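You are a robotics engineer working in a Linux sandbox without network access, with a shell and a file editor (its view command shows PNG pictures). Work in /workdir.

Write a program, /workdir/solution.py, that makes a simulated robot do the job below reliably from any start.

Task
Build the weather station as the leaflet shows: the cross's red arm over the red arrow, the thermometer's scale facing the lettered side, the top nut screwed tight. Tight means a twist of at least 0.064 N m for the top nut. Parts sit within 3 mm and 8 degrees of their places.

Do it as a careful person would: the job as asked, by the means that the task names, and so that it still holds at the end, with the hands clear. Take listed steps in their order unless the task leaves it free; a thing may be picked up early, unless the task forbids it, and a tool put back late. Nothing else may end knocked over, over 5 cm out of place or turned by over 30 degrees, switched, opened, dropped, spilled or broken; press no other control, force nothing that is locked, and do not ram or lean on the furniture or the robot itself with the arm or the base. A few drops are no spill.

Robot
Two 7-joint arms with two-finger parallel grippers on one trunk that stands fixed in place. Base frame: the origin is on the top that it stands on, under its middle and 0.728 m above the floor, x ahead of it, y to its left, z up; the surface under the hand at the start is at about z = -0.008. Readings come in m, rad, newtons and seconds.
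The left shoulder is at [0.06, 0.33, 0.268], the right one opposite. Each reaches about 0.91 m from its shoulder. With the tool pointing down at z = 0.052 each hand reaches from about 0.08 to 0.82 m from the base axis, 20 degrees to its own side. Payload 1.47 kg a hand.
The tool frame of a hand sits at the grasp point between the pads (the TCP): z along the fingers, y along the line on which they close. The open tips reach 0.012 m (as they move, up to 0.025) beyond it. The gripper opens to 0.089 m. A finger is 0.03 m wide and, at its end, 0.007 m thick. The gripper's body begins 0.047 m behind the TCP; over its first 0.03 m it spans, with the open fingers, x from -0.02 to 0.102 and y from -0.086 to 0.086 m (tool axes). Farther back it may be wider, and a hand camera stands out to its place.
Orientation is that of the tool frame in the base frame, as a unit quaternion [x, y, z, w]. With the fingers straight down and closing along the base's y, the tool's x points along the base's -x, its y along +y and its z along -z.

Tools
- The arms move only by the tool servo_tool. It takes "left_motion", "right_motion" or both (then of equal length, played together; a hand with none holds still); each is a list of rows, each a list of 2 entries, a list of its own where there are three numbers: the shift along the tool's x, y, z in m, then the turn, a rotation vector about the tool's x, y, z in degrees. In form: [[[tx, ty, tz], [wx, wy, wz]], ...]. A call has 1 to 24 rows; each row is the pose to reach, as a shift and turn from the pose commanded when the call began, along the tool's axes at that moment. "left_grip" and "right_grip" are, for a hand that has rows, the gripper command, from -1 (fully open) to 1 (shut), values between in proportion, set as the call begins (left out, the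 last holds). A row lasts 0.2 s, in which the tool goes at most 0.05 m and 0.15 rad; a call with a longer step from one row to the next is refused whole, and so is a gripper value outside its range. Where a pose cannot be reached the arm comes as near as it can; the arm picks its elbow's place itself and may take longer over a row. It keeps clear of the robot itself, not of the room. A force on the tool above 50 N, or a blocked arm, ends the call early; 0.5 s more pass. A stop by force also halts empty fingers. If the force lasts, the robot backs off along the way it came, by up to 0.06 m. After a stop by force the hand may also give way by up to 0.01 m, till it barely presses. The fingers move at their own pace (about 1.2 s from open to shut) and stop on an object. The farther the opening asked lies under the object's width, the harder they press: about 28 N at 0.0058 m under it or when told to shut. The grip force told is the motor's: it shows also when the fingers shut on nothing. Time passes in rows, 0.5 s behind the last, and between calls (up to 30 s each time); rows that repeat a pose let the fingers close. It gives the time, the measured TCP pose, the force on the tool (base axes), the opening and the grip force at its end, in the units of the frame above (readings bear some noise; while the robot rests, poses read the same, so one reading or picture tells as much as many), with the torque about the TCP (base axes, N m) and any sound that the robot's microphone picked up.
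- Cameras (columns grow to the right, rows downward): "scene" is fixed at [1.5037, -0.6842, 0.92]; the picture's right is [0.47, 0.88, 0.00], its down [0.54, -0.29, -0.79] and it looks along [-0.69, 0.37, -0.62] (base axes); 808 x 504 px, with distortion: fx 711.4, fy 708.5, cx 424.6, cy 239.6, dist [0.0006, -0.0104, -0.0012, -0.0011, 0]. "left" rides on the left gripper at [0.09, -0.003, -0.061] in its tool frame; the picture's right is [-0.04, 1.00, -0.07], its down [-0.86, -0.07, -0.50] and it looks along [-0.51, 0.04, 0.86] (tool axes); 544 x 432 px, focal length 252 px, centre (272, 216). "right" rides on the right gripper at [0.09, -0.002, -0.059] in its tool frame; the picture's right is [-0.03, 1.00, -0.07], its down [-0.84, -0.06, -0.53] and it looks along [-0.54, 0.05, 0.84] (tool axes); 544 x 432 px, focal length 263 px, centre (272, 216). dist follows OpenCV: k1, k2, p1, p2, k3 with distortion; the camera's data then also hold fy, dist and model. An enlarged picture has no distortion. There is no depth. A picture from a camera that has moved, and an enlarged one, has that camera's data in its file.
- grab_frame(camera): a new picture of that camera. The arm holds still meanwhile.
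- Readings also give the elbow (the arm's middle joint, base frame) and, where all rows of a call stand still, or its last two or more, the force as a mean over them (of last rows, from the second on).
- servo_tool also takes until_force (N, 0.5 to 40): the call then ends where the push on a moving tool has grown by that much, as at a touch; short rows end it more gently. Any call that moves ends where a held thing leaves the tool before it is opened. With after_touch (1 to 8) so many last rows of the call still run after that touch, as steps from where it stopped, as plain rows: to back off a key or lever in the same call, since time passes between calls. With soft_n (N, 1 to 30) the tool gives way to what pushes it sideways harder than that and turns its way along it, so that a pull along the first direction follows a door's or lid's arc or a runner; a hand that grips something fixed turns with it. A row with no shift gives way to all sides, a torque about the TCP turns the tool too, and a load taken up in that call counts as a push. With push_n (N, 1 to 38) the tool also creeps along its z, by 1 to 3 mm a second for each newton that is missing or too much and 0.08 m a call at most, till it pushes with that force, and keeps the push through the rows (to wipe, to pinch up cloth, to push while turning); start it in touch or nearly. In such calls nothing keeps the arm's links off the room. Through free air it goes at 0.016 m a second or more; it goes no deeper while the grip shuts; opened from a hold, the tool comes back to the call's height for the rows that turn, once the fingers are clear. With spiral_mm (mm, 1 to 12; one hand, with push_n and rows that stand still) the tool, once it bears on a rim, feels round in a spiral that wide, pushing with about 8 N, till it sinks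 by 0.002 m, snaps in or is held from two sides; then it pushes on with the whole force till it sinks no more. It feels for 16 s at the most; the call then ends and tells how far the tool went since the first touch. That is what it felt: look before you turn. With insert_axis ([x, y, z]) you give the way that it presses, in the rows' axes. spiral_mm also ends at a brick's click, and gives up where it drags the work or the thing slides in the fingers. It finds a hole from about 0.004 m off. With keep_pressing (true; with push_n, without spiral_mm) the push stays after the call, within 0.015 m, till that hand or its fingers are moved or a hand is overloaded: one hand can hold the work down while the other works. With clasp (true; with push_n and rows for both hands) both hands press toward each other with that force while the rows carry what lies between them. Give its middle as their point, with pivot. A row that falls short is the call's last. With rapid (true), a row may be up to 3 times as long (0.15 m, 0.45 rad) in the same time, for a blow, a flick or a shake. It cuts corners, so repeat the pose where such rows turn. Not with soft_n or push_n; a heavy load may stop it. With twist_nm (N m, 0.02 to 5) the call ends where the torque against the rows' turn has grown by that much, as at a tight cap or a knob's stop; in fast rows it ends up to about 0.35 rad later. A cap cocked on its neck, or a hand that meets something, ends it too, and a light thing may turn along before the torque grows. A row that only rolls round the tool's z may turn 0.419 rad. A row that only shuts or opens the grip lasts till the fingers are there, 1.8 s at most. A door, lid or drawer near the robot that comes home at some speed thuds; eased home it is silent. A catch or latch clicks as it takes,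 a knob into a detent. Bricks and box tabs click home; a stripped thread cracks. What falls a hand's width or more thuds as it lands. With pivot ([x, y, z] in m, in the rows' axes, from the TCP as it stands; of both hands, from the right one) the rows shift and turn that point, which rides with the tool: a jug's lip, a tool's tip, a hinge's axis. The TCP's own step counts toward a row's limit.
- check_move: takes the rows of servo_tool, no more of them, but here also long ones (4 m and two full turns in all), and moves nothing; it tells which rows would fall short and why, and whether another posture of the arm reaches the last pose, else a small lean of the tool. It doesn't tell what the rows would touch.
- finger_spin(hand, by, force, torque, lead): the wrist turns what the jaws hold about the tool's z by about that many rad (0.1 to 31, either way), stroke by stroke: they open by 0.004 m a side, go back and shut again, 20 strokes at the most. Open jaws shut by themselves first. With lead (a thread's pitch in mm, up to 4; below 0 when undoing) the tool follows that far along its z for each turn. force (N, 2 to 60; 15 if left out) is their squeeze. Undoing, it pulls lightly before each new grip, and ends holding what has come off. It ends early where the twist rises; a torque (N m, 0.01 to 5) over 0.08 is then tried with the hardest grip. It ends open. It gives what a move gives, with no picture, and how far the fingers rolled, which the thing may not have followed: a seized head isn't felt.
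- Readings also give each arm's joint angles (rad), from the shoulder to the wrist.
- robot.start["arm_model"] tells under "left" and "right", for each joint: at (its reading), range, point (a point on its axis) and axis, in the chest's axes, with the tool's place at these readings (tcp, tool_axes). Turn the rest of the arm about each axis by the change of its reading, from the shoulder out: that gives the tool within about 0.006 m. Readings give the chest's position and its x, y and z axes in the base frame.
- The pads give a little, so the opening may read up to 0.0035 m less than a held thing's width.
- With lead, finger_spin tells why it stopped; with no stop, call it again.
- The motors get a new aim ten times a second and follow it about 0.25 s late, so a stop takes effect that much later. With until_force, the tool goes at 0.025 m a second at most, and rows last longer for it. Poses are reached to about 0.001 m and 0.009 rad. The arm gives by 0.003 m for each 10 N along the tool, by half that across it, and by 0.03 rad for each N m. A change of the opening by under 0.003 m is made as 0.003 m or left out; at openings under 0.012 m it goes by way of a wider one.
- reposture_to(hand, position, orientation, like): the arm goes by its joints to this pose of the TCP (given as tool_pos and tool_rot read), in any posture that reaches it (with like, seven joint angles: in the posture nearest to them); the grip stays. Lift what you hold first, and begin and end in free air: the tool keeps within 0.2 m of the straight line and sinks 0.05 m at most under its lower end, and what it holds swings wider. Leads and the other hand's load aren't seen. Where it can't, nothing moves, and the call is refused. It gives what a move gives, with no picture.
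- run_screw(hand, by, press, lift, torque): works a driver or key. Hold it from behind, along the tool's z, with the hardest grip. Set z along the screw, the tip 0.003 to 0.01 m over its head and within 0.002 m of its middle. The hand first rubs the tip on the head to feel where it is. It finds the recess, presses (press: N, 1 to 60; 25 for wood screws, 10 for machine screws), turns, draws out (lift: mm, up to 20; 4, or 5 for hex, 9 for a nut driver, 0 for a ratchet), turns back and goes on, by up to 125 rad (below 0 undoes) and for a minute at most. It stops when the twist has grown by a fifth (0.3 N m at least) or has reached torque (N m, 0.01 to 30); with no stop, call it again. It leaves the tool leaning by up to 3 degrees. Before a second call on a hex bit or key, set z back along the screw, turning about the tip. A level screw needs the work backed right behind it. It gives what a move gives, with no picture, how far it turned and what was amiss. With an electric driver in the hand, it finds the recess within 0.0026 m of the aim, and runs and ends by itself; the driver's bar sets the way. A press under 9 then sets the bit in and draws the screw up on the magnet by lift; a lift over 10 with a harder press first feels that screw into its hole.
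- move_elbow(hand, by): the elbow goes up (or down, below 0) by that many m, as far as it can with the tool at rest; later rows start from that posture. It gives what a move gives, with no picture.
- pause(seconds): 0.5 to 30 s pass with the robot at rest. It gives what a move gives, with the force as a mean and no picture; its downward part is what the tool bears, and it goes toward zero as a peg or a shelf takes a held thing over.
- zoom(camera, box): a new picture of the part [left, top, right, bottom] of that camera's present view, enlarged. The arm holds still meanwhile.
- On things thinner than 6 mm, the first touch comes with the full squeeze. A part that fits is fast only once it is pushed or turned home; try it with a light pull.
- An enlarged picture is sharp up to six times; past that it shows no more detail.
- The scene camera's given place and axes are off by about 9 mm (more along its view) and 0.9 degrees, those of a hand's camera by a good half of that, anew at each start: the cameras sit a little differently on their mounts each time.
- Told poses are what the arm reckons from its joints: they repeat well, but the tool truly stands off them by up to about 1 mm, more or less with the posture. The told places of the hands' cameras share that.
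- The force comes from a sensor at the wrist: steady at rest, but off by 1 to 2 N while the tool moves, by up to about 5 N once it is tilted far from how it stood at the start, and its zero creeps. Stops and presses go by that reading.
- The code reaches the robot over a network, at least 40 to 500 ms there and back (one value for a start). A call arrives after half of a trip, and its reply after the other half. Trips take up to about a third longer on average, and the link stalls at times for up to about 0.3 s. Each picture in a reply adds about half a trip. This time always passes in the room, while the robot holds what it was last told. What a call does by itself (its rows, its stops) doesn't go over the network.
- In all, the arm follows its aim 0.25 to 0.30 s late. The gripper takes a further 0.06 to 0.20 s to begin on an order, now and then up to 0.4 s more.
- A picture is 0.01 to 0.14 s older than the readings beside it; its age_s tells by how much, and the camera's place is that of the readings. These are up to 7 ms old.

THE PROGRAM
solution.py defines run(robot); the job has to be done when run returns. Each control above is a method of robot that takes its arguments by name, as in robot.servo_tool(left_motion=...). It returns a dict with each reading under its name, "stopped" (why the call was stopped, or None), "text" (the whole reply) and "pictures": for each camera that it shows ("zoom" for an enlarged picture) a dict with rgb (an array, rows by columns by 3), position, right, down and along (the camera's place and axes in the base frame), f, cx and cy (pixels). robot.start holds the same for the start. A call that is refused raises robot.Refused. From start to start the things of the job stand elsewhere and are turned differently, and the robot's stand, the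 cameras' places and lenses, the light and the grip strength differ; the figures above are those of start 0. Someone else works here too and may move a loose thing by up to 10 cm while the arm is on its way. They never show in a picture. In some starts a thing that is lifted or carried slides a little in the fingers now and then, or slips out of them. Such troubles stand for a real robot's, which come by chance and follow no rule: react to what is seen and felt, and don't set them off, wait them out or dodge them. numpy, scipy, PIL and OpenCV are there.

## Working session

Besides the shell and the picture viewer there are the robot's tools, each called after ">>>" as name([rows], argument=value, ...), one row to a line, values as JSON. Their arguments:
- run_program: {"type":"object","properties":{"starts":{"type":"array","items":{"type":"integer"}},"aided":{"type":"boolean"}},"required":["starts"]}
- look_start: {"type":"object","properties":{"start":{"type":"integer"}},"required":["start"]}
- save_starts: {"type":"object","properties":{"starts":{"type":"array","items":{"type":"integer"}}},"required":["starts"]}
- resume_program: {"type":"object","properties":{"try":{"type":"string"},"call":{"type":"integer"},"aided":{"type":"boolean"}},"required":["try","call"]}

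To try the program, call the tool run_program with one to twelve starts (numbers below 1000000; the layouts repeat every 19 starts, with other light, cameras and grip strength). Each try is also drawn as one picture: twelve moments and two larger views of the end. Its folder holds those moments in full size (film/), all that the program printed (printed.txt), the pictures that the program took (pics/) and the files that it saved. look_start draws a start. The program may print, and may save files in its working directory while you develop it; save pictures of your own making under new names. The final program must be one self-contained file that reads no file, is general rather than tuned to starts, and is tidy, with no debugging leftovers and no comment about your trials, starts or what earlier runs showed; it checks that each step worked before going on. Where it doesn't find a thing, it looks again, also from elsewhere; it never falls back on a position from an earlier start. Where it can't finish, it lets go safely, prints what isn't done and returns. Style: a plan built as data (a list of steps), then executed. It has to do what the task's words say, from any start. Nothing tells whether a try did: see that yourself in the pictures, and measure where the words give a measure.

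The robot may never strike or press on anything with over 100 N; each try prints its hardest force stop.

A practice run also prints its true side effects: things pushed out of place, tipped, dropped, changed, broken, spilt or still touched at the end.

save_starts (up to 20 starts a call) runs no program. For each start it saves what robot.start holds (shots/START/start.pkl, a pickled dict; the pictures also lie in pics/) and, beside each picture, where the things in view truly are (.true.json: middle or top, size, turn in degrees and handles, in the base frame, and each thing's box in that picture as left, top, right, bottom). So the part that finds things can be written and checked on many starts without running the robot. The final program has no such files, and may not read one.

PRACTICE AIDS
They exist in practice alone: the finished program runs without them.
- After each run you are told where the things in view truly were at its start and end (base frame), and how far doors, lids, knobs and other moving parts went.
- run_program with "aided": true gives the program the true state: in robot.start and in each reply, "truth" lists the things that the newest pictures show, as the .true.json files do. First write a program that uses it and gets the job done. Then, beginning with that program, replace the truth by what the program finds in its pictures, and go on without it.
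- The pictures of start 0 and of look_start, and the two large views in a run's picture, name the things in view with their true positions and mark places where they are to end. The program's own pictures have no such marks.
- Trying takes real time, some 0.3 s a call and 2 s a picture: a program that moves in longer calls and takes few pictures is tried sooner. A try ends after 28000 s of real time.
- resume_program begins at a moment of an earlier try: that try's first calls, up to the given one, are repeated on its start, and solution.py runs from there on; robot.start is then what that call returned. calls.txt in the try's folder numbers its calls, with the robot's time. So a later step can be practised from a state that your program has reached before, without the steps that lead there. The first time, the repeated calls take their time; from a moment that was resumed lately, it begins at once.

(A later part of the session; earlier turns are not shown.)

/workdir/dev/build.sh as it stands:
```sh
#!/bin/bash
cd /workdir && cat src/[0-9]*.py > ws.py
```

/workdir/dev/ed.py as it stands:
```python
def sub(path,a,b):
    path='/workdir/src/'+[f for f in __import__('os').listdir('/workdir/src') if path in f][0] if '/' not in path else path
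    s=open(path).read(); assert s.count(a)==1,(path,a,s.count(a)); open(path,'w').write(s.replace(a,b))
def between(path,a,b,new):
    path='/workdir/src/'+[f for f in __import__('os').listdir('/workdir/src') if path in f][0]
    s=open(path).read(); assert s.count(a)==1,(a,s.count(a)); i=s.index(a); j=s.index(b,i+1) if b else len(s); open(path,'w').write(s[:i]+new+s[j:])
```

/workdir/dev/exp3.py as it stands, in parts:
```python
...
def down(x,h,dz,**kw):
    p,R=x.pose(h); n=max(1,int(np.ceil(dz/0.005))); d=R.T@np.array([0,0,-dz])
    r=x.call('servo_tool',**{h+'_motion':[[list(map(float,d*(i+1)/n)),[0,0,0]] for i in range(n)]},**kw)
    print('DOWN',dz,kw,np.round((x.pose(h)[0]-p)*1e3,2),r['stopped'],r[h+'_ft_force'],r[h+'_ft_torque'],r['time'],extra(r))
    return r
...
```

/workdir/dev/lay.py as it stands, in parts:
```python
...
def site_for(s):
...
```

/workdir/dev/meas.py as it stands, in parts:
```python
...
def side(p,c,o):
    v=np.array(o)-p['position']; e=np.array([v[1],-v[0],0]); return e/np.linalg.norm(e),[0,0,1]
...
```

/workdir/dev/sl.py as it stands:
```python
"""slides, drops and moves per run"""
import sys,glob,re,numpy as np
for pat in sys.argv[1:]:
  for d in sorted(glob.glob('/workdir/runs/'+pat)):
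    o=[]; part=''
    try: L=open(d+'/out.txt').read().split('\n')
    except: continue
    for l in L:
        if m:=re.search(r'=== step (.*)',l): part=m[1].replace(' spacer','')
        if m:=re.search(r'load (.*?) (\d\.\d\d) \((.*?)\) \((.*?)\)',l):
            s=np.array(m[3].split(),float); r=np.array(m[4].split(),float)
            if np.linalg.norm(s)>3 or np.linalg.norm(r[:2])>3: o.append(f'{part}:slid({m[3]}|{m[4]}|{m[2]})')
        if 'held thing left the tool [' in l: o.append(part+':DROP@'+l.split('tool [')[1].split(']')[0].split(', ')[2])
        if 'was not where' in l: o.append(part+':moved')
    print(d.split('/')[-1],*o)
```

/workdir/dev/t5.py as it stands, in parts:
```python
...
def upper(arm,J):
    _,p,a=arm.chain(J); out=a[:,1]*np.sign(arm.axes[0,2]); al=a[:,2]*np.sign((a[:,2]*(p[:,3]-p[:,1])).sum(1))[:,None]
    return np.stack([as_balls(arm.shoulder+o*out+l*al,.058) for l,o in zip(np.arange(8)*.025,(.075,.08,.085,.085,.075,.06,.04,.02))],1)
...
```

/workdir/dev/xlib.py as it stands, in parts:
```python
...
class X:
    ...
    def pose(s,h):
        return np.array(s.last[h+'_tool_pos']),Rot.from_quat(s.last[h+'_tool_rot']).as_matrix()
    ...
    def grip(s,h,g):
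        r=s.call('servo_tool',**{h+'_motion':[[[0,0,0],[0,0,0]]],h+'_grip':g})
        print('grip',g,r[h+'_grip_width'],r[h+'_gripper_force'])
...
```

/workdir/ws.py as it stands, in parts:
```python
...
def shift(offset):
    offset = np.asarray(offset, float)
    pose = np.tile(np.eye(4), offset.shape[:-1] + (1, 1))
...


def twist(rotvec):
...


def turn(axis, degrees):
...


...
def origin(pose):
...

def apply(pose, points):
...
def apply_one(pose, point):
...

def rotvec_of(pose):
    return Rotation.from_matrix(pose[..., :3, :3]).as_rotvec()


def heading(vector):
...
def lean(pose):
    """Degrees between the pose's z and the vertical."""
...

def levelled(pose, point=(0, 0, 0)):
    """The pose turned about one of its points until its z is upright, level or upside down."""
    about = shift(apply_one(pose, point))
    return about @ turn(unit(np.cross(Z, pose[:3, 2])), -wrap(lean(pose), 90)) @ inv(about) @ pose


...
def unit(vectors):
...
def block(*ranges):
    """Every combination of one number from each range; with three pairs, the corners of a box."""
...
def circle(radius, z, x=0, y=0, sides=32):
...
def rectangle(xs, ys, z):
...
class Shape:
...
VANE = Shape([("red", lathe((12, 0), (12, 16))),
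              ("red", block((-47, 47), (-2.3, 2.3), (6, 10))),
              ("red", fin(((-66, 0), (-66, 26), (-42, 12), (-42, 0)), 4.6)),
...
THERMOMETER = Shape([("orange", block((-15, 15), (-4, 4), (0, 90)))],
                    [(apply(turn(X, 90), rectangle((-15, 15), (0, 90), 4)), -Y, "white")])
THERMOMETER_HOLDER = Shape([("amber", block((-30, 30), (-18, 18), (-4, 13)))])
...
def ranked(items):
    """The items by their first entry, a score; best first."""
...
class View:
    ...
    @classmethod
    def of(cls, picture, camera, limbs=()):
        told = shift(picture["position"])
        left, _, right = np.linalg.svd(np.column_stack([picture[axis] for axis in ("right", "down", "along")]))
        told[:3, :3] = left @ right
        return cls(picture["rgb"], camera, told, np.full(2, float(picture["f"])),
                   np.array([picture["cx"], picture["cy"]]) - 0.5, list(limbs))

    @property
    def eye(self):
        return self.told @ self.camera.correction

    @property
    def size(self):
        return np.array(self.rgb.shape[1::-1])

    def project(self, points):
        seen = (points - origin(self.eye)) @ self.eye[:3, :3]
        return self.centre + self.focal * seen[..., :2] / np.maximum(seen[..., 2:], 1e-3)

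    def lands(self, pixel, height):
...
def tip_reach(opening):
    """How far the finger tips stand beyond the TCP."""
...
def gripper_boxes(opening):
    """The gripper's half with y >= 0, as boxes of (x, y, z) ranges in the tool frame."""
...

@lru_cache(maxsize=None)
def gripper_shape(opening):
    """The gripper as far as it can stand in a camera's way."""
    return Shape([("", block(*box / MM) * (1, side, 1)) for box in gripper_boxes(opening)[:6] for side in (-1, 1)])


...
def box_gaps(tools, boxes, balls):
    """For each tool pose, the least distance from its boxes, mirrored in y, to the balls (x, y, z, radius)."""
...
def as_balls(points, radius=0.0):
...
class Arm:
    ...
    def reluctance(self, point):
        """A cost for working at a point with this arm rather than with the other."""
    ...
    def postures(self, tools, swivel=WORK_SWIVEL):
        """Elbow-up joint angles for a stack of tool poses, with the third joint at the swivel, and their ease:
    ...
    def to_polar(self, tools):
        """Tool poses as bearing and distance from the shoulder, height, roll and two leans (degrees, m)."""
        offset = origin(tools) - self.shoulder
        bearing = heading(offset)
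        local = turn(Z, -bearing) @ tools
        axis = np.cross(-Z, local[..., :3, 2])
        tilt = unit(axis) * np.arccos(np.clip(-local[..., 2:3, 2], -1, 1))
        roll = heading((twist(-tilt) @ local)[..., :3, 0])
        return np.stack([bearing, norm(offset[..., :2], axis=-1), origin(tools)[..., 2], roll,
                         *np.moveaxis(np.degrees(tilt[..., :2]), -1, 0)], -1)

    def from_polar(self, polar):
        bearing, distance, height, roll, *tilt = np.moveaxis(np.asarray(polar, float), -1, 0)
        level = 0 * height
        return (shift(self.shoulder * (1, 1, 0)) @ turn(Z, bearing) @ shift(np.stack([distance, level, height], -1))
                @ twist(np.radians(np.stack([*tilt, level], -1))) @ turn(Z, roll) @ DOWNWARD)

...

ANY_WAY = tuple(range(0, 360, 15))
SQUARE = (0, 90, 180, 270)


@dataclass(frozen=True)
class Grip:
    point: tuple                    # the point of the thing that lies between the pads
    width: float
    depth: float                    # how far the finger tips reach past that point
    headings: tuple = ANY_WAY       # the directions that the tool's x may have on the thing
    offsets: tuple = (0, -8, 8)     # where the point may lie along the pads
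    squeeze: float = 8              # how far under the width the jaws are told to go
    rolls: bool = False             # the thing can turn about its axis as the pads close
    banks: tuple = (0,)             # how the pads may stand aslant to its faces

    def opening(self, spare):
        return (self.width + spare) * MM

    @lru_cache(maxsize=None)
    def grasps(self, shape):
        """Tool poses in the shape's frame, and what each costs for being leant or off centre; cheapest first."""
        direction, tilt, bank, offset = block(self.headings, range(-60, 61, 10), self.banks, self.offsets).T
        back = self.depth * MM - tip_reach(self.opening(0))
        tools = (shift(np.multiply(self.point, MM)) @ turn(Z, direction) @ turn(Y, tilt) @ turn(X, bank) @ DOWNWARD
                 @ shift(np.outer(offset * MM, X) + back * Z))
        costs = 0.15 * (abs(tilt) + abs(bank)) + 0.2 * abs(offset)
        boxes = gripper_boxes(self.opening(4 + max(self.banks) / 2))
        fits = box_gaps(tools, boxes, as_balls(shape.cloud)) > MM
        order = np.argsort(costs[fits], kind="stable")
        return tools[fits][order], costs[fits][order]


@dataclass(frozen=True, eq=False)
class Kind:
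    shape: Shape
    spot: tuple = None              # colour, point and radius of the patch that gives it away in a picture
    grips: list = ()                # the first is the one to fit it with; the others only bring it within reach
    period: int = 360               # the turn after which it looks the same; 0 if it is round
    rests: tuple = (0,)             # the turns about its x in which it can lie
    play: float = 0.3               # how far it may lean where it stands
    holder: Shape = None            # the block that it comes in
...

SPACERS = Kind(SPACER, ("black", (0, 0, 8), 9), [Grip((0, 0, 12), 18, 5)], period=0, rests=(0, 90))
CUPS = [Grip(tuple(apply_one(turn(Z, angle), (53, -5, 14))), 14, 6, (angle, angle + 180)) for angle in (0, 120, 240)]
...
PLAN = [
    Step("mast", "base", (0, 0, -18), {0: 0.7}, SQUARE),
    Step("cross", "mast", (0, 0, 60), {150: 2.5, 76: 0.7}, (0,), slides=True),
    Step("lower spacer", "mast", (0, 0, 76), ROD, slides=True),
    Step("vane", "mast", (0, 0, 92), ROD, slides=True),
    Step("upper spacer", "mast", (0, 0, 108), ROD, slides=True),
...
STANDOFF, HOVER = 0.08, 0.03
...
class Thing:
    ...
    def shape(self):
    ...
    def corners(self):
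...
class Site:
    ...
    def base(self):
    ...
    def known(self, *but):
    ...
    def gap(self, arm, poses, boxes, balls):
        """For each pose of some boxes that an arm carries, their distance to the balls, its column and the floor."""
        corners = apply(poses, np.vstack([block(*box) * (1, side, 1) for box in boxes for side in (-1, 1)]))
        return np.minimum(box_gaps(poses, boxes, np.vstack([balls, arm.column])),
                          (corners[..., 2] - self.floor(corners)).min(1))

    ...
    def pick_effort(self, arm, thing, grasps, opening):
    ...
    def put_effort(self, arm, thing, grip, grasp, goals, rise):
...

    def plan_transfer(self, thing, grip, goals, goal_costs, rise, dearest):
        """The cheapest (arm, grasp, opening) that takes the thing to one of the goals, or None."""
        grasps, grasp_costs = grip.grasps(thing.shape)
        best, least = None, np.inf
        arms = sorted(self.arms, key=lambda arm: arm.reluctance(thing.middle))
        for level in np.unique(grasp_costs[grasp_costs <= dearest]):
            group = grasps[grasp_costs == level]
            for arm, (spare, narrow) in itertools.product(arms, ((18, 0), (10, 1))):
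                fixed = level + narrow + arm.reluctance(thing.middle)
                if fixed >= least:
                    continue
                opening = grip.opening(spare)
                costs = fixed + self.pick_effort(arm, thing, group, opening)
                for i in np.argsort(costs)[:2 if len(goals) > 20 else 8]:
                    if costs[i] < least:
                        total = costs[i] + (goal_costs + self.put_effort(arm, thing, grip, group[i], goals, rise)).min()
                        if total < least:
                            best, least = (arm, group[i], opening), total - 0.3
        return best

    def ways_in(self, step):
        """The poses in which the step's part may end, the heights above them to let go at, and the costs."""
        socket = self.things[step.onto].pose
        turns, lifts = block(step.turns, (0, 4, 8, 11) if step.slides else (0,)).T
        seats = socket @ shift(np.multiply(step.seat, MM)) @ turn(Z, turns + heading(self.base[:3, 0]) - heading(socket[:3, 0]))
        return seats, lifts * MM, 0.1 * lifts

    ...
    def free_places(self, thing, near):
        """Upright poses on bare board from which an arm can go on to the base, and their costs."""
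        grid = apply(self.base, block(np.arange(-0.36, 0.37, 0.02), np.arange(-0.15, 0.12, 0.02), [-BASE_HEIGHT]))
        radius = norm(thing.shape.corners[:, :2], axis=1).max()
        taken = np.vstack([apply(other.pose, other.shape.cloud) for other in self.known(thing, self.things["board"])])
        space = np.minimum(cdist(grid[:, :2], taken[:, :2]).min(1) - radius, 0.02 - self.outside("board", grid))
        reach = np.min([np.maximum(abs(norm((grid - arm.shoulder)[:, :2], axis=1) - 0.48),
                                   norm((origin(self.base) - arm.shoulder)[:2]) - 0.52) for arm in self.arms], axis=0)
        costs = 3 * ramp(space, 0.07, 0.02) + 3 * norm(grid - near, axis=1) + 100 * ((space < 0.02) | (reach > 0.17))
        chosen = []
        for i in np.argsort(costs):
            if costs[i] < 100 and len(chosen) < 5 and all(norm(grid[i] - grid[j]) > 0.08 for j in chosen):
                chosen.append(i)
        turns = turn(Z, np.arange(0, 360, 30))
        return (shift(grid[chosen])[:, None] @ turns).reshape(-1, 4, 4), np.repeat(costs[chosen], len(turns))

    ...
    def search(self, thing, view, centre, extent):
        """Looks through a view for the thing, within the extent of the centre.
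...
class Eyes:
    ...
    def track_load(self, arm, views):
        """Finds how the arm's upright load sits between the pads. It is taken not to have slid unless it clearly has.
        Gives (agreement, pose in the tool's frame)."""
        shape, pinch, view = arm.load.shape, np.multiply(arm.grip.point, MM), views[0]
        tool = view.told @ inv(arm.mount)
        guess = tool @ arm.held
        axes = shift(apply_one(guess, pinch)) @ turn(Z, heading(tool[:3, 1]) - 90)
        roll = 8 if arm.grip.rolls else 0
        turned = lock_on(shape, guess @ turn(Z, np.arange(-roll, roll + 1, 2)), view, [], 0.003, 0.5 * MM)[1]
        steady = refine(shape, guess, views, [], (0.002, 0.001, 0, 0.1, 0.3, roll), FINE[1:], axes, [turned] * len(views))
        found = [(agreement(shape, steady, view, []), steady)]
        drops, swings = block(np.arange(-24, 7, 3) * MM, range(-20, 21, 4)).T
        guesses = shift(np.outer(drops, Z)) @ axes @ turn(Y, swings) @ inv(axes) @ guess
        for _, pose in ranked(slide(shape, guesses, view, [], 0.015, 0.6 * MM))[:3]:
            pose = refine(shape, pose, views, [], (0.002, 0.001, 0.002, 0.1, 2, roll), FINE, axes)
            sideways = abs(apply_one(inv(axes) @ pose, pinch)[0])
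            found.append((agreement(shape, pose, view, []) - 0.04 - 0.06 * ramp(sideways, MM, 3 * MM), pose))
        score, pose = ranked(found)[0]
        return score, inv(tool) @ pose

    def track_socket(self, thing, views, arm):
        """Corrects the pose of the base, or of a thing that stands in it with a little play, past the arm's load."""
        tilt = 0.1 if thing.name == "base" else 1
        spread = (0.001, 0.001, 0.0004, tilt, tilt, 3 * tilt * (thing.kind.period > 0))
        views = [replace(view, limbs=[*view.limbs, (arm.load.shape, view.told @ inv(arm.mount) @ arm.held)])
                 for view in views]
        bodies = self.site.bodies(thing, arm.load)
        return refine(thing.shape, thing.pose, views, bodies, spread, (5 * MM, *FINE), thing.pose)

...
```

```bash
cd /workdir && grep -h FELL runs/022*/out.txt; dev/py sl.py '0[12]*' 2>&1 | tail -50; cat dev/lay.py dev/pl.py
```

```text
FELL mast 0 [   1.    0. -226.] [-78.  16.  76.] [-0.  0.]
FELL cross 30 [  29.   18. -167.] [252. -84.   3.] [-19. -31.]
FELL lower spacer 90 [  21.  -36. -171.] [-200.  -80.  -18.] [  6. -29.]
FELL vane 0 [  38.   71. -192.] [320. -83. -14.] [ 19. -38.]
FELL nut 0 [   8.   -4. -192.] [240. -18. -18.] [-0. -0.]
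FELL tube 65 [  18.   33. -237.] [-176.  -16.    7.] [ 12. -40.]
FELL funnel 58 [  19.    7. -153.] [162.  39.  -6.] [-0. -0.]
FELL thermometer 90 [ -19.   54. -223.] [-146.   77.  -22.] [-0. -0.]
FELL cross 0 [  15.    1. -163.] [-134.   25.    9.] [-31. -33.]
FELL lower spacer 90 [ -34.   51. -268.] [  2. 104. -20.] [-12. -26.]
FELL vane 0 [  -8.   -8. -235.] [-207.   20.  -14.] [-0.  0.]
FELL rotor 18 [   3.    1. -168.] [179.   5.  -4.] [-0. -0.]
FELL nut 0 [  76.   31. -175.] [-25. -87. -20.] [ -9. -24.]
FELL funnel 0 [  15.   -1. -216.] [200. -66. -13.] [ 14. -37.]
FELL thermometer 90 [ -54.  123. -251.] [338.  33. -24.] [-0. -0.]
FELL mast 0 [   1.   -1. -296.] [196. -12.  47.] [-0.  0.]
FELL cross 21 [  11.   -3. -170.] [ 40. -64.   1.] [-0.  0.]
FELL mast 0 [  -0.    0. -198.] [29. -3. 75.] [-0.  0.]
FELL cross 0 [  25.    3. -212.] [66.  9.  7.] [-11. -30.]
FELL lower spacer 90 [  55.  129. -244.] [235.  35. -19.] [-0. -0.]
FELL vane 90 [  24.   16. -218.] [161. -44.  -7.] [ -0. -42.]
FELL upper spacer 180 [  93.   15. -199.] [ 181. -115.  -21.] [-16. -27.]
FELL rotor 17 [  26.   -4. -211.] [143. -52.  -6.] [-0. -0.]
FELL nut 90 [ 101.  -34. -243.] [-179.  -84.  -15.] [-34. -34.]
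FELL tube 70 [   7.   26. -203.] [ 72. -69.   4.] [ -8. -32.]
FELL funnel 58 [  -0.   10. -207.] [-6. -1. 21.] [  3. -25.]
FELL thermometer 90 [  62.  -10. -250.] [252. -19. -24.] [ -3. -21.]
010_start5
010_start6
010_start7
010_start8
010_start9
011_start16
012_start16 vane:slid(0.1 6.1 5.8|0.1 15.1 0.5|0.55) vane:slid(3.8 -5.2 -7.9|-0.2 -5.9 3.6|0.60) tube:slid(-4.9 -1.5 3.0|1.0 -2.1 -0.3|0.76) tube:moved tube:moved
012_start3 upper:moved
012_start4 mast:slid(-8.8 0.4 -5.6|-0.4 -6.3 2.5|0.85) tube:slid(1.7 -0.0 16.2|-0.3 -12.8 1.0|0.42) tube:slid(-6.8 1.3 -1.5|-1.0 -5.7 -0.8|0.75) tube:slid(2.8 0.4 -1.1|0.6 6.9 -0.4|0.64)
013_start0
013_start16
013_start3
013_start4
014_start0
014_start1
014_start16 rotor:slid(2.6 0.5 -3.1|-0.7 0.6 2.7|0.74) nut:slid(2.6 -0.3 -0.9|-0.2 15.4 -0.1|0.76)
014_start3
015_start0 lower:slid(-9.8 0.7 -0.5|0.2 -0.1 -0.1|0.73)
015_start1 cross:moved tube:slid(-0.8 -1.3 13.9|0.7 -0.6 -0.1|0.86) tube:DROP@0.3501
015_start16
015_start3 thermometer:slid(-5.8 0.2 13.6|0.2 -3.9 -0.9|0.75) thermometer:moved
016_start1 mast:slid(0.2 -0.4 17.1|-0.1 -1.7 -1.5|0.75) cross:moved
016_start12 vane:slid(4.7 -0.2 4.3|0.7 -0.0 1.3|0.83) nut:moved thermometer:slid(-13.2 -0.8 5.3|0.1 -4.3 -0.0|0.85)
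016_start16 cross:moved tube:slid(-14.0 0.1 -2.3|-0.1 -15.1 -0.0|0.83)
016_start9
018_start0
018_start12 vane:slid(1.3 -1.9 -1.1|-20.1 -0.1 -23.7|0.51)
018_start4
018_start9 tube:moved
019_start10 vane:moved
019_start14 vane:moved
019_start18 cross:DROP@0.1582 cross:moved vane:DROP@0.0655 vane:DROP@0.0726 vane:DROP@0.0721 vane:DROP@0.1355 funnel:DROP@0.2543
019_start4 tube:slid(0.7 -0.0 8.4|0.1 -0.1 -0.1|0.76)
020_start100 vane:DROP@0.0719 vane:DROP@0.0712
020_start101 thermometer:slid(-3.3 -0.4 -0.0|0.0 -0.2 -0.0|0.95)
020_start102
020_start103 vane:DROP@0.1365
020_start106
020_start108 tube:slid(0.2 0.0 4.1|0.0 -0.1 -0.0|0.86) funnel:DROP@0.3673
020_start110 nut:slid(-0.7 -1.0 -2.7|-0.0 -8.5 -0.1|0.91)
020_start112
020_start113 lower:moved lower:slid(-13.4 0.0 -2.2|-0.0 -0.1 -0.0|0.82) thermometer:slid(-3.9 -0.2 0.0|-0.0 -0.0 0.0|0.87)
020_start97
020_start98 thermometer:slid(-3.3 0.7 0.0|0.0 -0.2 -0.0|0.92)
020_start99 tube:DROP@0.1767
021_start100 :DROP@0.0707 :DROP@0.0703
022_start101 :DROP@0.1377
022_start110 :DROP@0.0766 :moved
022_start112 :moved
022_start97
"""true layouts 0..18 as Sites (offline planning tests)"""
import re,ast
from vt import *
class R: pass
def layouts():
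    out=[];
    for l in open('/workdir/dev/all.txt'):
        if l[0]!=' ': out.append([]); continue
        m=re.match(r'\s+(.*?) (\[.*?\]) (\[.*?\]) (\S+) (\S+)',l)
        if m and 'shirt' not in l: out[-1].append((m[1],np.array(eval(m[2])),np.array(eval(m[3])),float(m[4]),float(m[5])))
    return out[:19]
LAY=layouts()
def site_for(s):
    r=R(); r.start=pickle.load(open(f'/workdir/shots/{s}/start.pkl','rb')); b=Builder(r); T=b.things
    for n,c,size,yaw,tilt in LAY[s]:
        k=next((k for k,v in TN.items() if v==n and T[k].pose is None),None)
        if not k: continue
        P=shift(c)@turn(Z,yaw)@turn(X,tilt if tilt>30 else 0)@shift(-np.array([.013,0,.014]) if k=='rotor' else -T[k].shape.middle*(0,0,1))
        b.note(T[k],P)
    T['board'].pose=T['base'].pose
    for k in('mast holder','thermometer holder'): T[k].pose=shift(origin(T[k].pose)-origin(T['base'].pose))@T['base'].pose
    return b
from lay import *
for s in map(int,sys.argv[1:]) if sys.argv[1:] else range(19):
    b=site_for(s); o=[]; t0=time.time()
    for st in PLAN:
        th=b.things[st.part]; seats,lifts,costs=b.site.ways_in(st); goals=shift(np.outer(lifts,Z))@seats
        pl=b.site.plan_transfer(th,th.kind.grips[0],goals,costs,st.way+HOVER,0 if st.screwed else 5.9); rel=''
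        for gr in th.kind.grips:
            if not pl: pl=b.site.plan_transfer(th,gr,*b.site.free_places(th,origin(b.site.base)),.05,np.inf); rel+='~'
        if pl:
            a,g,op=pl; a.board=1; tl=180-lean(th.pose@g); o.append(f'{rel}{st.part[:3]}:{a.side[0]}'+(f'{tl:.0f}' if tl>3 else '')+('n' if op*1e3<th.kind.grips[0].width+11 else ''))
        else: o.append(st.part.upper()+'!')
        th.pose=seats[0]; th.fitted=True
    print(s,*o,f'{time.time()-t0:.0f}s')
```

```bash
cd /workdir && cp -r src src_bak_0104 && cat > /tmp/e.py <<'EOF'
from ed import *
sub('10_geo','''def levelled(''','''def tilt(tool):
    """Degrees between the tool's z and straight down."""
    return 180 - lean(tool)


def levelled(''')
sub('20_sh','''[(apply(turn(X, 90), rectangle((-15, 15), (0, 90), 4)), -Y, "white")])''','''[(apply(turn(X, 90), rectangle((-15, 15), (0, 90), 4)), -Y, "white"),
                     (apply(turn(X, 90), circle(4, 4, y=25.5, sides=8)), -Y, "red")])''')
sub('20_sh','(-2.3, 2.3), (6, 10)','(-2.3, 2.3), (5.5, 10)')
sub('40_arm','''        axis = np.cross(-Z, local[..., :3, 2])
        tilt = unit(axis) * np.arccos(np.clip(-local[..., 2:3, 2], -1, 1))
        roll = heading((twist(-tilt) @ local)[..., :3, 0])
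        return np.stack([bearing, norm(offset[..., :2], axis=-1), origin(tools)[..., 2], roll,
                         *np.moveaxis(np.degrees(tilt[..., :2]), -1, 0)], -1)''','''        tilts = unit(np.cross(-Z, local[..., :3, 2])) * tilt(local)[..., None]
        roll = heading((twist(-np.radians(tilts)) @ local)[..., :3, 0])
        return np.stack([bearing, norm(offset[..., :2], axis=-1), origin(tools)[..., 2], roll,
                         tilts[..., 0], tilts[..., 1]], -1)''')
sub('40_arm','roll, *tilt = np','roll, *tilts = np')
sub('40_arm','[*tilt, level]','[*tilts, level]')
sub('40_arm','roll and two leans','roll and two tilts')
sub('40_arm','''@lru_cache(maxsize=None)
def gripper_shape(opening):
    """The gripper as far as it can stand in a camera's way."""
    return Shape([("", block(*box / MM) * (1, side, 1)) for box in gripper_boxes(opening)[:6] for side in (-1, 1)])
''','''def mirrored(boxes):
    """The corners of each box, and those of its mirror image in y."""
    return [block(*box) * (1, side, 1) for box in boxes for side in (-1, 1)]


@lru_cache(maxsize=None)
def gripper_shape(opening):
    """The gripper as far as it can stand in a camera's way."""
    return Shape([("", corners / MM) for corners in mirrored(gripper_boxes(opening)[:6])])
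''')
sub('60_site','np.vstack([block(*box) * (1, side, 1) for box in boxes for side in (-1, 1)])','np.vstack(mirrored(boxes))')
sub('70_eyes','''        tilt = 0.1 if thing.name == "base" else 1
        spread = (0.001, 0.001, 0.0004, tilt, tilt, 3 * tilt * (thing.kind.period > 0))''','''        play = 0.1 if thing.name == "base" else 1
        spread = (0.001, 0.001, 0.0004, play, play, 3 * play * (thing.kind.period > 0))''')
between('50_plan','ANY_WAY = tuple','@dataclass(frozen=True)\nclass Step','''ANY_WAY = tuple(range(0, 360, 15))
SQUARE = (0, 90, 180, 270)
FROM_ABOVE, ALL_ROUND = range(-60, 61, 10), range(-180, 180, 10)
STEEPEST = 65


def tilt_cost(tools, steepest=STEEPEST):
    return np.where(tilt(tools) < steepest, 0.075 * tilt(tools), np.inf)


@dataclass(frozen=True)
class Grip:
    point: tuple                    # the point of the thing that lies between the pads
    width: float
    depth: float                    # how far the finger tips reach past that point
    headings: tuple = ANY_WAY       # the directions that the tool's x may have on the thing
    offsets: tuple = (0, -8, 8)     # where the point may lie along the pads
    tilts: range = FROM_ABOVE       # how the tool may be turned about the line on which it closes
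    banks: tuple = (0,)             # how the pads may stand aslant to the thing's faces
    squeeze: float = 8              # how far under the width the jaws are told to go
    rolls: bool = False             # the thing can turn about its axis as the pads close
    spare: bool = False             # it serves only to bring the thing within reach or to set it upright

    def opening(self, wider):
        return (self.width + wider) * MM

    @lru_cache(maxsize=None)
    def grasps(self, shape):
        """Tool poses in the shape's frame, and what each costs for being aslant or off centre."""
        direction, pitch, bank, offset = block(self.headings, self.tilts, self.banks, self.offsets).T
        back = self.depth * MM - tip_reach(self.opening(0))
        tools = (shift(np.multiply(self.point, MM)) @ turn(Z, direction) @ turn(Y, pitch) @ turn(X, bank) @ DOWNWARD
                 @ shift(np.outer(offset * MM, X) + back * Z))
        costs = 0.1 * abs(bank) + 0.2 * abs(offset) + 6 * self.spare
        boxes = gripper_boxes(self.opening(4 + max(self.banks) / 2))
        fits = box_gaps(tools, boxes, as_balls(shape.cloud)) > MM
        return tools[fits], costs[fits]


def spare_grip(*figures, **options):
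    return Grip(*figures, tilts=ALL_ROUND, spare=True, **options)


@dataclass(frozen=True, eq=False)
class Kind:
    shape: Shape
    spot: tuple = None              # colour, point and radius of the patch that gives it away in a picture
    grips: list = ()
    period: int = 360               # the turn after which it looks the same; 0 if it is round
    rests: tuple = (0,)             # the turns about its x in which it can lie
    leans: tuple = (0,)             # the leans at which it may be let go on the ground
    play: float = 0.3               # how far it may lean where it stands
    holder: Shape = None            # the block that it comes in
    off_board: tuple = (-200, 80)   # how far outside the work board it is likely to be, at the least and the most

    @cached_property
    def packed(self):
        """The kind as it comes, in its holder."""
        if self.holder is None:
            return self
        return replace(self, shape=self.shape + self.holder, spot=("amber", (0, 0, 10), 24), rests=(0,))

    def attitudes(self, rest, step):
        """All the ways to be turned in one of its rests, so many degrees apart."""
        return turn(Z, np.arange(0, (self.period or 1) if rest % 180 == 0 else 360, step)) @ turn(X, rest)

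    def stances(self, grip, grasps):
        """For each grasp, the most upright pose in which to let go over a spot of level ground, and its cost."""
        angles = np.outer(self.leans, (-1, 1)).reshape(-1, 1)
        poses = turn(unit(grasps[:, :3, 1] * (1, 1, 0)), angles[:, 0]) @ shift(-self.shape.middle)
        hand = np.vstack(mirrored(gripper_boxes(grip.opening(0))))
        lowest = lowest_point(poses, self.shape.corners)
        fall = np.maximum(lowest - lowest_point(poses @ grasps, hand) + 2.5 * MM, 0)
        falls_free = (fall < 12 * MM) & ((angles == 0) | (apply_one(poses, grip.pinch)[..., 2] > -5 * MM))
        costs = np.where(falls_free, 0.2 * abs(angles) + 0.4 * fall / MM + tilt_cost(poses @ grasps), np.inf)
        best = costs.argmin(0), np.arange(len(grasps))
        return shift(np.outer((fall - lowest)[best], Z)) @ poses[best], costs[best]


''')
sub('50_plan','''    def opening(self, wider):''','''    @property
    def pinch(self):
        return np.multiply(self.point, MM)

    def opening(self, wider):''')
sub('50_plan','shift(np.multiply(self.point, MM)) @ turn(Z, direction)','shift(self.pinch) @ turn(Z, direction)')
sub('70_eyes','np.multiply(arm.grip.point, MM)','arm.grip.pinch')
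sub('10_geo','''def rotvec_of(''','''def lowest_point(pose, points):
    return (pose[..., 2, :3] @ points.T).min(-1) + pose[..., 2, 3]


def rotvec_of(''')
between('50_plan','SPACERS = Kind','ROD = {','''FLAT = (0, 30, 50, 65, 180)
CUPS = [spare_grip(tuple(apply_one(turn(Z, angle), (53, -5, 14))), 14, 6, (angle, angle + 180))
        for angle in (0, 120, 240)]
DISCS = [spare_grip(tuple(apply_one(turn(Z, angle), (51.3, 0, 2.5))), 20.2, 4, (angle, angle + 180))
         for angle in SQUARE]
FINS = [spare_grip((x, 0, z), 5, 4, (0, 180), (0,), banks=(-20, 0, 20)) for x, z in ((48, 11), (-56, 15), (-56, 5))]
SPACERS = Kind(SPACER, ("black", (0, 0, 8), 9),
               [Grip((0, 0, 12), 18, 5), spare_grip((0, 0, 9), 18, 3, ANY_WAY, (0, -5, 5, -10, 10))],
               period=0, rests=(0, 90), leans=(0, 20, 90))

# Large things come first, so that they are known when small ones of their colour are sought.
PARTS = {
    "thermometer": Kind(THERMOMETER, ("orange", (0, 0, 45), 20),
                        [Grip((0, 0, 79), 8, 11, (0, 180)), Grip((0, 0, 70), 30, 1, (90, 270), (0, -13, 13), ALL_ROUND),
                         Grip((0, 0, 70), 8, 1, (0, 180), (0, -8, 8), ALL_ROUND)],
                        rests=(0, 90, -90), leans=(0, 90), play=1.5, holder=THERMOMETER_HOLDER),
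    "mast": Kind(MAST, ("", (0, 0, 75), 40),
                 [Grip((0, 0, 130), 8, 25, rolls=True), Grip((0, 0, 120), 8, 6, tilts=ALL_ROUND, rolls=True)],
                 period=90, rests=(0, 84), leans=(0, 84), play=1.5, holder=MAST_HOLDER),
    "funnel": Kind(FUNNEL, ("blue", (0, 0, 22), 25),
                   [Grip((0, 0, 26), 54.8, 7, tilts=ALL_ROUND, squeeze=6), spare_grip((0, 0, 3), 32.8, 3)],
                   period=0, rests=(0, 58, 180), leans=(0, 20, 58, 95, 180)),
    "rotor": Kind(ROTOR, ("yellow", (0, 0, 12), 12),
                  [Grip((0, 0, 12), 24, 6, tuple(range(0, 360, 60)), (-12, -9, -6, 6, 9, 12), rolls=True), *CUPS],
                  period=120, rests=(0, 180), leans=FLAT),
    "vane": Kind(VANE, ("red", (0, 0, 10), 12),
                 [Grip((0, 0, 11), 24, 5, (-15, 0, 15, 165, 180, 195), rolls=True), *FINS,
                  spare_grip((0, 0, 14.5), 24, 4, (90, 270), (-13, 13))],
                 rests=(0, 90, -90, 180), leans=FLAT),
    "cross": Kind(CROSS, ("red", (0, 48, 4), 9), [Grip((0, 0, 13), 26, 4, SQUARE, (0, -6, 6)), *DISCS],
                  rests=(0, 180), leans=FLAT),
    "tube": Kind(TUBE, ("striped", (0, 0, 42), 20),
                 [Grip((0, 0, 63), 40, 13, squeeze=6), *[spare_grip((0, 0, z), 40, 6, squeeze=6) for z in (15, 55)]],
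                 period=0, rests=(0, 90, 180), leans=(0, 90, 180)),
    "nut": Kind(NUT, ("blue", (0, 0, 10), 13),
                [Grip((0, 0, 10), 25.5, 5, ANY_WAY, (0,)), spare_grip((0, 0, 8), 25.5, 3, ANY_WAY, (0, -5, 5, -10, 10))],
                period=30, rests=(0, 90, 180), leans=(0, 20, 90, 180)),
    "lower spacer": SPACERS,
    "upper spacer": SPACERS,
}

''')
EOF
dev/py /tmp/e.py; grep -n "thermometer" runs/015_start3/out.txt | cut -c1-170 | tail -22
```

```text
179:[ 648 t1363 c40] track thermometer 0.57 (-3.6 -18.2 -8.8) (-1.8 0.3 -3.1) ERR(-0.2 0.7 -11.2) yaw-5 tilt2/32
180:[ 650 t1368 c40] track thermometer 0.43 (0.8 -18.9 12.8) (-6.6 -1.5 3.5) ERR(-0.9 -13.1 1.1) yaw-2 tilt9/32
181:[ 651 t1368 c40] search thermometer left []
183:[ 663 t1378 c42] search thermometer scene ['0.57 (403.7 528.2 -3.0) l0', '0.56 (404.5 528.3 -3.0) l0']
185:[ 667 t1393 c42] track thermometer 0.65 (19.9 6.2 4.0) (-1.6 0.0 5.5) ERR(-85.4 471.7 -21.0) yaw13 tilt2/32
186:Trouble: the thermometer was not where it had been
187:[ 668 t1395 c42] === step thermometer
191:[ 673 t1407 c43] plan thermometer ('left', [29.67, 0.42, 0.09, -114.34, -1.43, 0.75], 0.026)
192:[ 676 t1415 c43] track thermometer 0.54 (-10.7 -19.4 0.6) (-0.6 2.3 -11.0) ERR(-94.0 452.5 -20.4) yaw2 tilt3/32
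193:[ 678 t1419 c43] track thermometer 0.57 (5.3 1.9 -0.6) (2.2 -3.3 -5.7) ERR(-91.2 452.6 -20.9) yaw-3 tilt1/32
194:Trouble: the jaws did not close on the thermometer
195:[ 683 t1431 c43] === step thermometer
197:[ 684 t1431 c43] plan thermometer ('left', [27.55, 0.4, 0.09, -128.85, 0.01, -0.73], 0.026)
198:[ 687 t1435 c44] track thermometer 0.63 (-15.4 -10.9 -0.0) (-2.0 1.2 -2.3) ERR(-105.7 443.3 -21.0) yaw-6 tilt2/32
199:[ 689 t1439 c44] track thermometer 0.61 (-0.0 5.2 -0.1) (2.2 -0.2 2.6) ERR(-105.9 446.8 -21.0) yaw-3 tilt1/32
200:Trouble: the jaws did not close on the thermometer
201:[ 694 t1451 c44] === step thermometer
205:[ 699 t1459 c45] plan thermometer ('left', [27.73, 0.39, 0.09, -128.73, 0.55, 0.03], 0.026)
206:[ 702 t1467 c45] track thermometer 0.65 (-1.0 -4.9 0.1) (-1.8 -0.1 2.0) ERR(-107.0 443.4 -21.0) yaw-1 tilt1/32
207:[ 704 t1471 c45] track thermometer 0.63 (2.0 3.2 0.1) (1.0 -0.6 -5.0) ERR(-105.4 445.8 -20.9) yaw-6 tilt1/32
208:Trouble: the jaws did not close on the thermometer
210:Not fitted: thermometer.
```

```bash
cd /workdir && cat > /tmp/e.py <<'EOF'
from ed import *
between('60_site','    def plan_transfer(','    def ways_in(','''    def plan_transfer(self, thing, goals, goal_costs, rise, stances):
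        """The cheapest (arm, grip, grasp, opening) that takes the thing to one of the goals, or None.
        stances(grip, grasps) tells for each grasp how the thing ends at a goal, and what that costs."""
        groups = []
        for grip in thing.kind.grips:
            grasps, costs = grip.grasps(thing.shape)
            ends, end_costs = stances(grip, grasps)
            costs = np.round(costs + end_costs + tilt_cost(thing.pose @ grasps))
            groups += [(cost, grip, grasps[costs == cost], ends[costs == cost]) for cost in np.unique(costs)]
        best, least = None, np.inf
        arms = sorted(self.arms, key=lambda arm: arm.reluctance(thing.middle))
        for (cost, grip, grasps, ends), arm, narrow in itertools.product(ranked(groups)[::-1], arms, (0, 1)):
            cost += narrow + arm.reluctance(thing.middle)
            if cost >= least:
                continue
            opening = grip.opening(10 if narrow else 18)
            costs = cost + self.pick_effort(arm, thing, grasps, opening)
            for i in np.argsort(costs)[:2 if len(goals) > 20 else 8]:
                if costs[i] < least:
                    put_costs = goal_costs + self.put_effort(arm, thing, grip, ends[i] @ grasps[i], goals, rise)
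                    if (total := costs[i] + put_costs.min()) < least:
                        best, least = (arm, grip, grasps[i], opening), total - 0.3
        return best

    def plan_fitting(self, step):
        """A transfer of the step's part straight to its seat."""
        thing = self.things[step.part]
        steepest = 1 if step.screwed else min(35 + lean(thing.pose) / 4 + 30 * self.daring, STEEPEST)

        def stances(grip, grasps):
            return shift(0 * origin(grasps)), tilt_cost(grasps, 0 if grip.spare else steepest)

        seats, lifts, costs = self.ways_in(step)
        return self.plan_transfer(thing, shift(np.outer(lifts, Z)) @ seats, costs, step.way + HOVER, stances)

    def plan_relay(self, thing):
        """A transfer of the thing to a free place, where it ends as nearly upright as it can."""
        return self.plan_transfer(thing, *self.free_places(thing, origin(self.base)), 0.05, thing.kind.stances)

''')
sub('60_site','''        radius = norm(thing.shape.corners[:, :2], axis=1).max()
''','')
sub('60_site','.min(1) - radius, 0.02','.min(1) - thing.shape.radius, 0.02')
sub('60_site','"""Upright poses on bare board','"""Poses on bare board')
sub('50_plan','costs = 0.1 * abs(bank) + 0.2 * abs(offset) + 6 * self.spare','costs = 0.1 * abs(bank) + 0.2 * abs(offset)')
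sub('60_site','costs = np.round(costs + end_costs + tilt_cost(thing.pose @ grasps))','costs = np.round(costs + end_costs + tilt_cost(thing.pose @ grasps)) + 6 * (grip != thing.kind.grips[0])')
sub('50_plan','    grips: list = ()\n','    grips: list = ()                # the first is the best\n')
EOF
dev/py /tmp/e.py; bash dev/build.sh
cat > dev/pl.py <<'EOF'
from lay import *
for s in map(int,sys.argv[1:]) if sys.argv[1:] else range(19):
    b=site_for(s); o=[]; t0=time.time()
    for st in PLAN:
        th=b.things[st.part]; seats,lifts,costs=b.site.ways_in(st)
        pl=b.site.plan_fitting(st); rel=''
        if not pl: pl=b.site.plan_relay(th); rel='~'
        if pl:
            a,gr,g,op=pl; a.board=1; tl=180-lean(th.pose@g); k=th.kind.grips.index(gr); o.append(f'{rel}{k or ""}{st.part[:3]}:{a.side[0]}'+(f'{tl:.0f}' if tl>3 else '')+('n' if op*1e3<gr.width+11 else ''))
            if rel: S=th.kind.stances(gr,g[None])[0][0]; o[-1]+=f'>L{lean(S):.0f}t{tilt(S@g):.0f}f{lowest_point(S,th.shape.corners)*1e3:.0f}'
        else: o.append(st.part.upper()+'!')
        th.pose=seats[0]; th.fitted=True
    print(s,*o,f'{time.time()-t0:.0f}s')
EOF
cat > dev/pf.py <<'EOF'
"""planner on fallen parts: every rest, random places"""
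from lay import *
rng=np.random.default_rng(1)
for k,st in enumerate(PLAN):
  if not re.search(sys.argv[1],st.part) or st.part=='upper spacer': continue
  for rest in PARTS[st.part].rests[1:]:
    o=[]; t0=time.time()
    for rep in range(int(sys.argv[2])):
        b=site_for(int(rng.integers(19)))
        for a in b.arms: a.board=1
        for p in PLAN[:k]: t=b.things[p.part]; t.pose=b.site.ways_in(p)[0][0]; t.fitted=True
        th=b.things[st.part]; taken=np.vstack([apply(t.pose,t.shape.cloud) for t in b.site.known(th,b.things['board'])])
        while 1:
            P=b.site.base@shift((rng.uniform(-.3,.3),rng.uniform(-.13,.1),0))@turn(Z,rng.uniform(0,360))@turn(X,rest)@shift(-th.shape.middle)
            P=shift((origin(b.site.base)[2]-.028-lowest_point(P,th.shape.corners))*Z)@P
            if cdist(apply(P,th.shape.cloud)[:,:2],taken[:,:2]).min()>.006: break
        th.pose=P; pl=b.site.plan_fitting(st); rel=''
        if not pl: pl=b.site.plan_relay(th); rel='~'
        if pl:
            a,gr,g,op=pl; S=th.kind.stances(gr,g[None])[0][0] if rel else np.eye(4)
            o.append(f'{rel}g{th.kind.grips.index(gr)}{a.side[0]}{tilt(P@g):.0f}>L{lean(S):.0f}t{tilt(S@g):.0f}f{lowest_point(S,th.shape.corners)*1e3:.0f}')
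        else: o.append('NONE')
    print(st.part,rest,*o,f'{(time.time()-t0)/len(o):.0f}s',flush=True)
EOF
(dev/py pl.py > /tmp/pl.txt 2>&1 &) ; timeout 560 dev/py pf.py . 6; cat /tmp/pl.txt
```

```text
mast 84 ~g1l4>L84t4f-0 g1r34>L0t50f0 g1l51>L0t40f0 g1l37>L0t50f0 ~g1r16>L84t6f0 g1r43>L0t50f0 1s
cross 180 ~g4l50>L65t65f0 ~g3r0>L180t0f0 ~g3r0>L180t0f0 ~g2r50>L65t65f0 ~g3r50>L65t65f0 ~g3r60>L65t55f0 1s
lower spacer 90 ~g1r10>L20t60f-0 ~g1r10>L90t10f0 ~g1r0>L90t0f0 ~g1r0>L90t0f0 NONE ~g1r10>L20t60f-0 2s
vane 90 NONE NONE NONE NONE NONE NONE 0s
vane -90 NONE NONE NONE NONE NONE ~g4l0>L50t40f-0 0s
vane 180 ~g3r53>L65t63f0 ~g1r0>L180t0f0 ~g1r0>L180t0f0 ~g3r50>L65t65f0 ~g3l50>L65t65f0 NONE 1s
rotor 180 ~g3r0>L180t0f0 ~g3l50>L65t65f0 ~g3l0>L180t0f0 ~g3r0>L180t0f0 ~g3r50>L65t65f0 ~g3r0>L180t0f0 1s
nut 90 NONE ~g1r0>L90t0f0 NONE ~g1l10>L20t60f0 ~g1r10>L20t60f0 ~g1r10>L20t60f0 2s
nut 180 ~g1r60>L90t30f5 ~g1r50>L90t40f9 ~g1r0>L180t0f0 ~g1r60>L90t30f5 ~g1r0>L180t0f0 ~g1r10>L180t10f0 4s
tube 90 ~g0l30>L0t60f0 g0r40>L0t50f0 ~g1r30>L0t60f0 ~g2r0>L90t0f0 ~g1r0>L90t0f0 g0r40>L0t50f0 2s
tube 180 ~g2r30>L90t60f0 ~g2r40>L90t50f0 ~g2r40>L90t50f0 ~g2l50>L90t40f0 ~g2r40>L90t50f0 ~g1r30>L90t60f0 2s
funnel 58 g0r30>L0t30f0 g0r28>L0t30f0 ~g0r13>L0t60f0 g0l18>L0t40f0 g0r30>L0t30f0 g0r18>L0t40f0 1s
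funnel 180 ~g1r20>L95t65f0 ~g1l20>L95t65f0 ~g1r30>L95t55f0 ~g1r30>L95t55f0 ~g1r20>L95t65f0 ~g1l20>L95t65f0 2s
thermometer 90 ~g1l0>L90t0f0 g1r40>L0t50f0 ~g1r0>L90t0f0 ~g1l30>L0t60f0 ~g1l0>L90t0f0 ~g1r30>L0t60f0 0s
thermometer -90 ~g1l30>L0t60f0 ~g1r0>L90t0f0 g1r40>L0t50f0 ~g1r0>L90t0f0 ~g1r0>L90t0f0 ~g1r0>L90t0f0 0s
0 mas:r cro:l low:r van:l upp:r ~3rot:r30>L0t30f-0 ~nut:l10>L0t10f0 tub:l fun:r20 1the:r30 14s
1 mas:r cro:r low:r van:r upp:r rot:r nut:r tub:r fun:r the:r 2s
2 mas:r cro:r20 low:r van:r upp:l rot:l nut:l tub:l fun:l the:l 2s
3 mas:r cro:r10 low:r van:r upp:l rot:l nut:l tub:l fun:l the:l 2s
4 mas:r cro:r low:l ~1van:r20n>L0t20f0 upp:r rot:r nut:r ~tub:l50>L0t50f0 fun:l the:r 6s
5 mas:r cro:r10 low:r van:r upp:l rot:l nut:l tub:l fun:l the:l 2s
6 mas:r cro:r low:r van:r upp:l rot:l nut:l tub:l fun:l the:l 2s
7 mas:r cro:r low:r van:r upp:l rot:l nut:r tub:l fun:l the:l 3s
8 mas:r cro:r low:r van:r upp:l rot:l nut:l tub:l fun:l the:l 2s
9 mas:r cro:r low:r van:r20 upp:r rot:r ~nut:r10>L0t10f0 tub:r fun:r the:r 4s
10 mas:r cro:r low:r van:r20 upp:r rot:r ~nut:l>L0t0f0 tub:r fun:r the:r 3s
11 mas:r cro:l low:r van:r upp:l rot:l nut:l tub:l10 fun:l the:l 2s
12 mas:r cro:r low:r ~1van:r20n>L0t20f0 upp:r rot:r nut:r tub:r fun:r the:r 3s
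13 mas:r cro:r low:r van:r upp:l rot:l nut:l tub:l fun:l the:l 2s
14 mas:r cro:r low:r ~2van:r22>L0t22f0 upp:r rot:r nut:r tub:r fun:r the:r 3s
15 mas:r cro:r10 low:r van:r upp:l rot:l nut:l tub:l fun:l the:l 2s
16 mas:r cro:r low:r van:r upp:l rot:l nut:l tub:l fun:r the:l 2s
17 mas:r cro:r low:r van:r upp:r rot:r nut:r tub:r fun:r the:r 2s
18 mas:r cro:r low:r10 van:r upp:l rot:l nut:l tub:l fun:l29 the:l 2s
```

```bash
cd /workdir && cat > /tmp/t.py <<'EOF'
from lay import *
b=site_for(1); a=b.arms[1]
print('dir = where the tool points (0 outward)')
for T in (40,60):
  for up in (0,180):
    print('tilt',T,'roll',up)
    for d in (.25,.35,.45,.55,.65,.75):
        row=''
        for az in range(-180,180,15):
            tool=shift(a.shoulder*(1,1,0)+(d,0,.02))@turn(Z,az)@turn(Y,-T)@turn(Z,up)@DOWNWARD
            e=min(a.postures(np.array([tool,tool@shift(-.08*Z),shift(.05*Z)@tool]))[1]); row+='#' if e>=1 else '+' if e>=.5 else '.'
        print(d,row,'cam up' if tool[2,0]>0 else 'cam down')
print(a.limits)
EOF
dev/py /tmp/t.py; grep -h "plan nut" runs/019_start10/out.txt runs/018_start9/out.txt
```

```text
dir = where the tool points (0 outward)
tilt 40 roll 0
0.25 ..+++##++........+#++... cam up
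0.35 ..+#####+.......+###++.. cam up
0.45 .+#######.......+####+.. cam up
0.55 ....#####+......+####... cam up
0.65 ......####+....+###..... cam up
0.75 ........#####++##....... cam up
tilt 40 roll 180
0.25 #######++........+###### cam down
0.35 ########+.......+####### cam down
0.45 #########.......+####### cam down
0.55 ....#####+......+####... cam down
0.65 ......####+....+###..... cam down
0.75 ........####.++##....... cam down
tilt 60 roll 0
0.25 ..+++++................. cam up
0.35 .++####++........++++... cam up
0.45 ...+####+........+###+.. cam up
0.55 .....###+........+##.... cam up
0.65 .......##........+...... cam up
0.75 ........#+.............. cam up
tilt 60 roll 180
0.25 ########+.......+####### cam down
0.35 ########+........####### cam down
0.45 ...+####+........+###+.. cam down
0.55 .....###+........+##.... cam down
0.65 .......##........+...... cam down
0.75 ........#+.............. cam down
[[-3.05433  3.05433]
 [-2.02458  2.05949]
 [-3.05433  3.05433]
 [-0.05236  3.15905]
 [-3.05433  3.05433]
 [-1.65806  3.10669]
 [-3.05433  3.05433]]
[ 226 t405 c22] plan nut None
[ 231 t412 c22] plan nut None
[ 231 t412 c23] plan nut ('left', [-54.19, 0.61, 0.03, -103.28, -0.02, 0.03], 0.044)
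[ 253 t467 c24] plan nut ('right', [23.84, 0.6, 0.03, -8.77, 0.18, 0.29], 0.044)
[ 212 t412 c22] plan nut None
[ 214 t416 c22] plan nut None
[ 214 t416 c25] plan nut ('right', [46.33, 0.35, 0.02, 55.76, -8.27, 5.54], 0.044)
[ 229 t456 c26] plan nut ('right', [-9.8, 0.59, 0.03, -95.43, 0.01, -0.05], 0.044)
```

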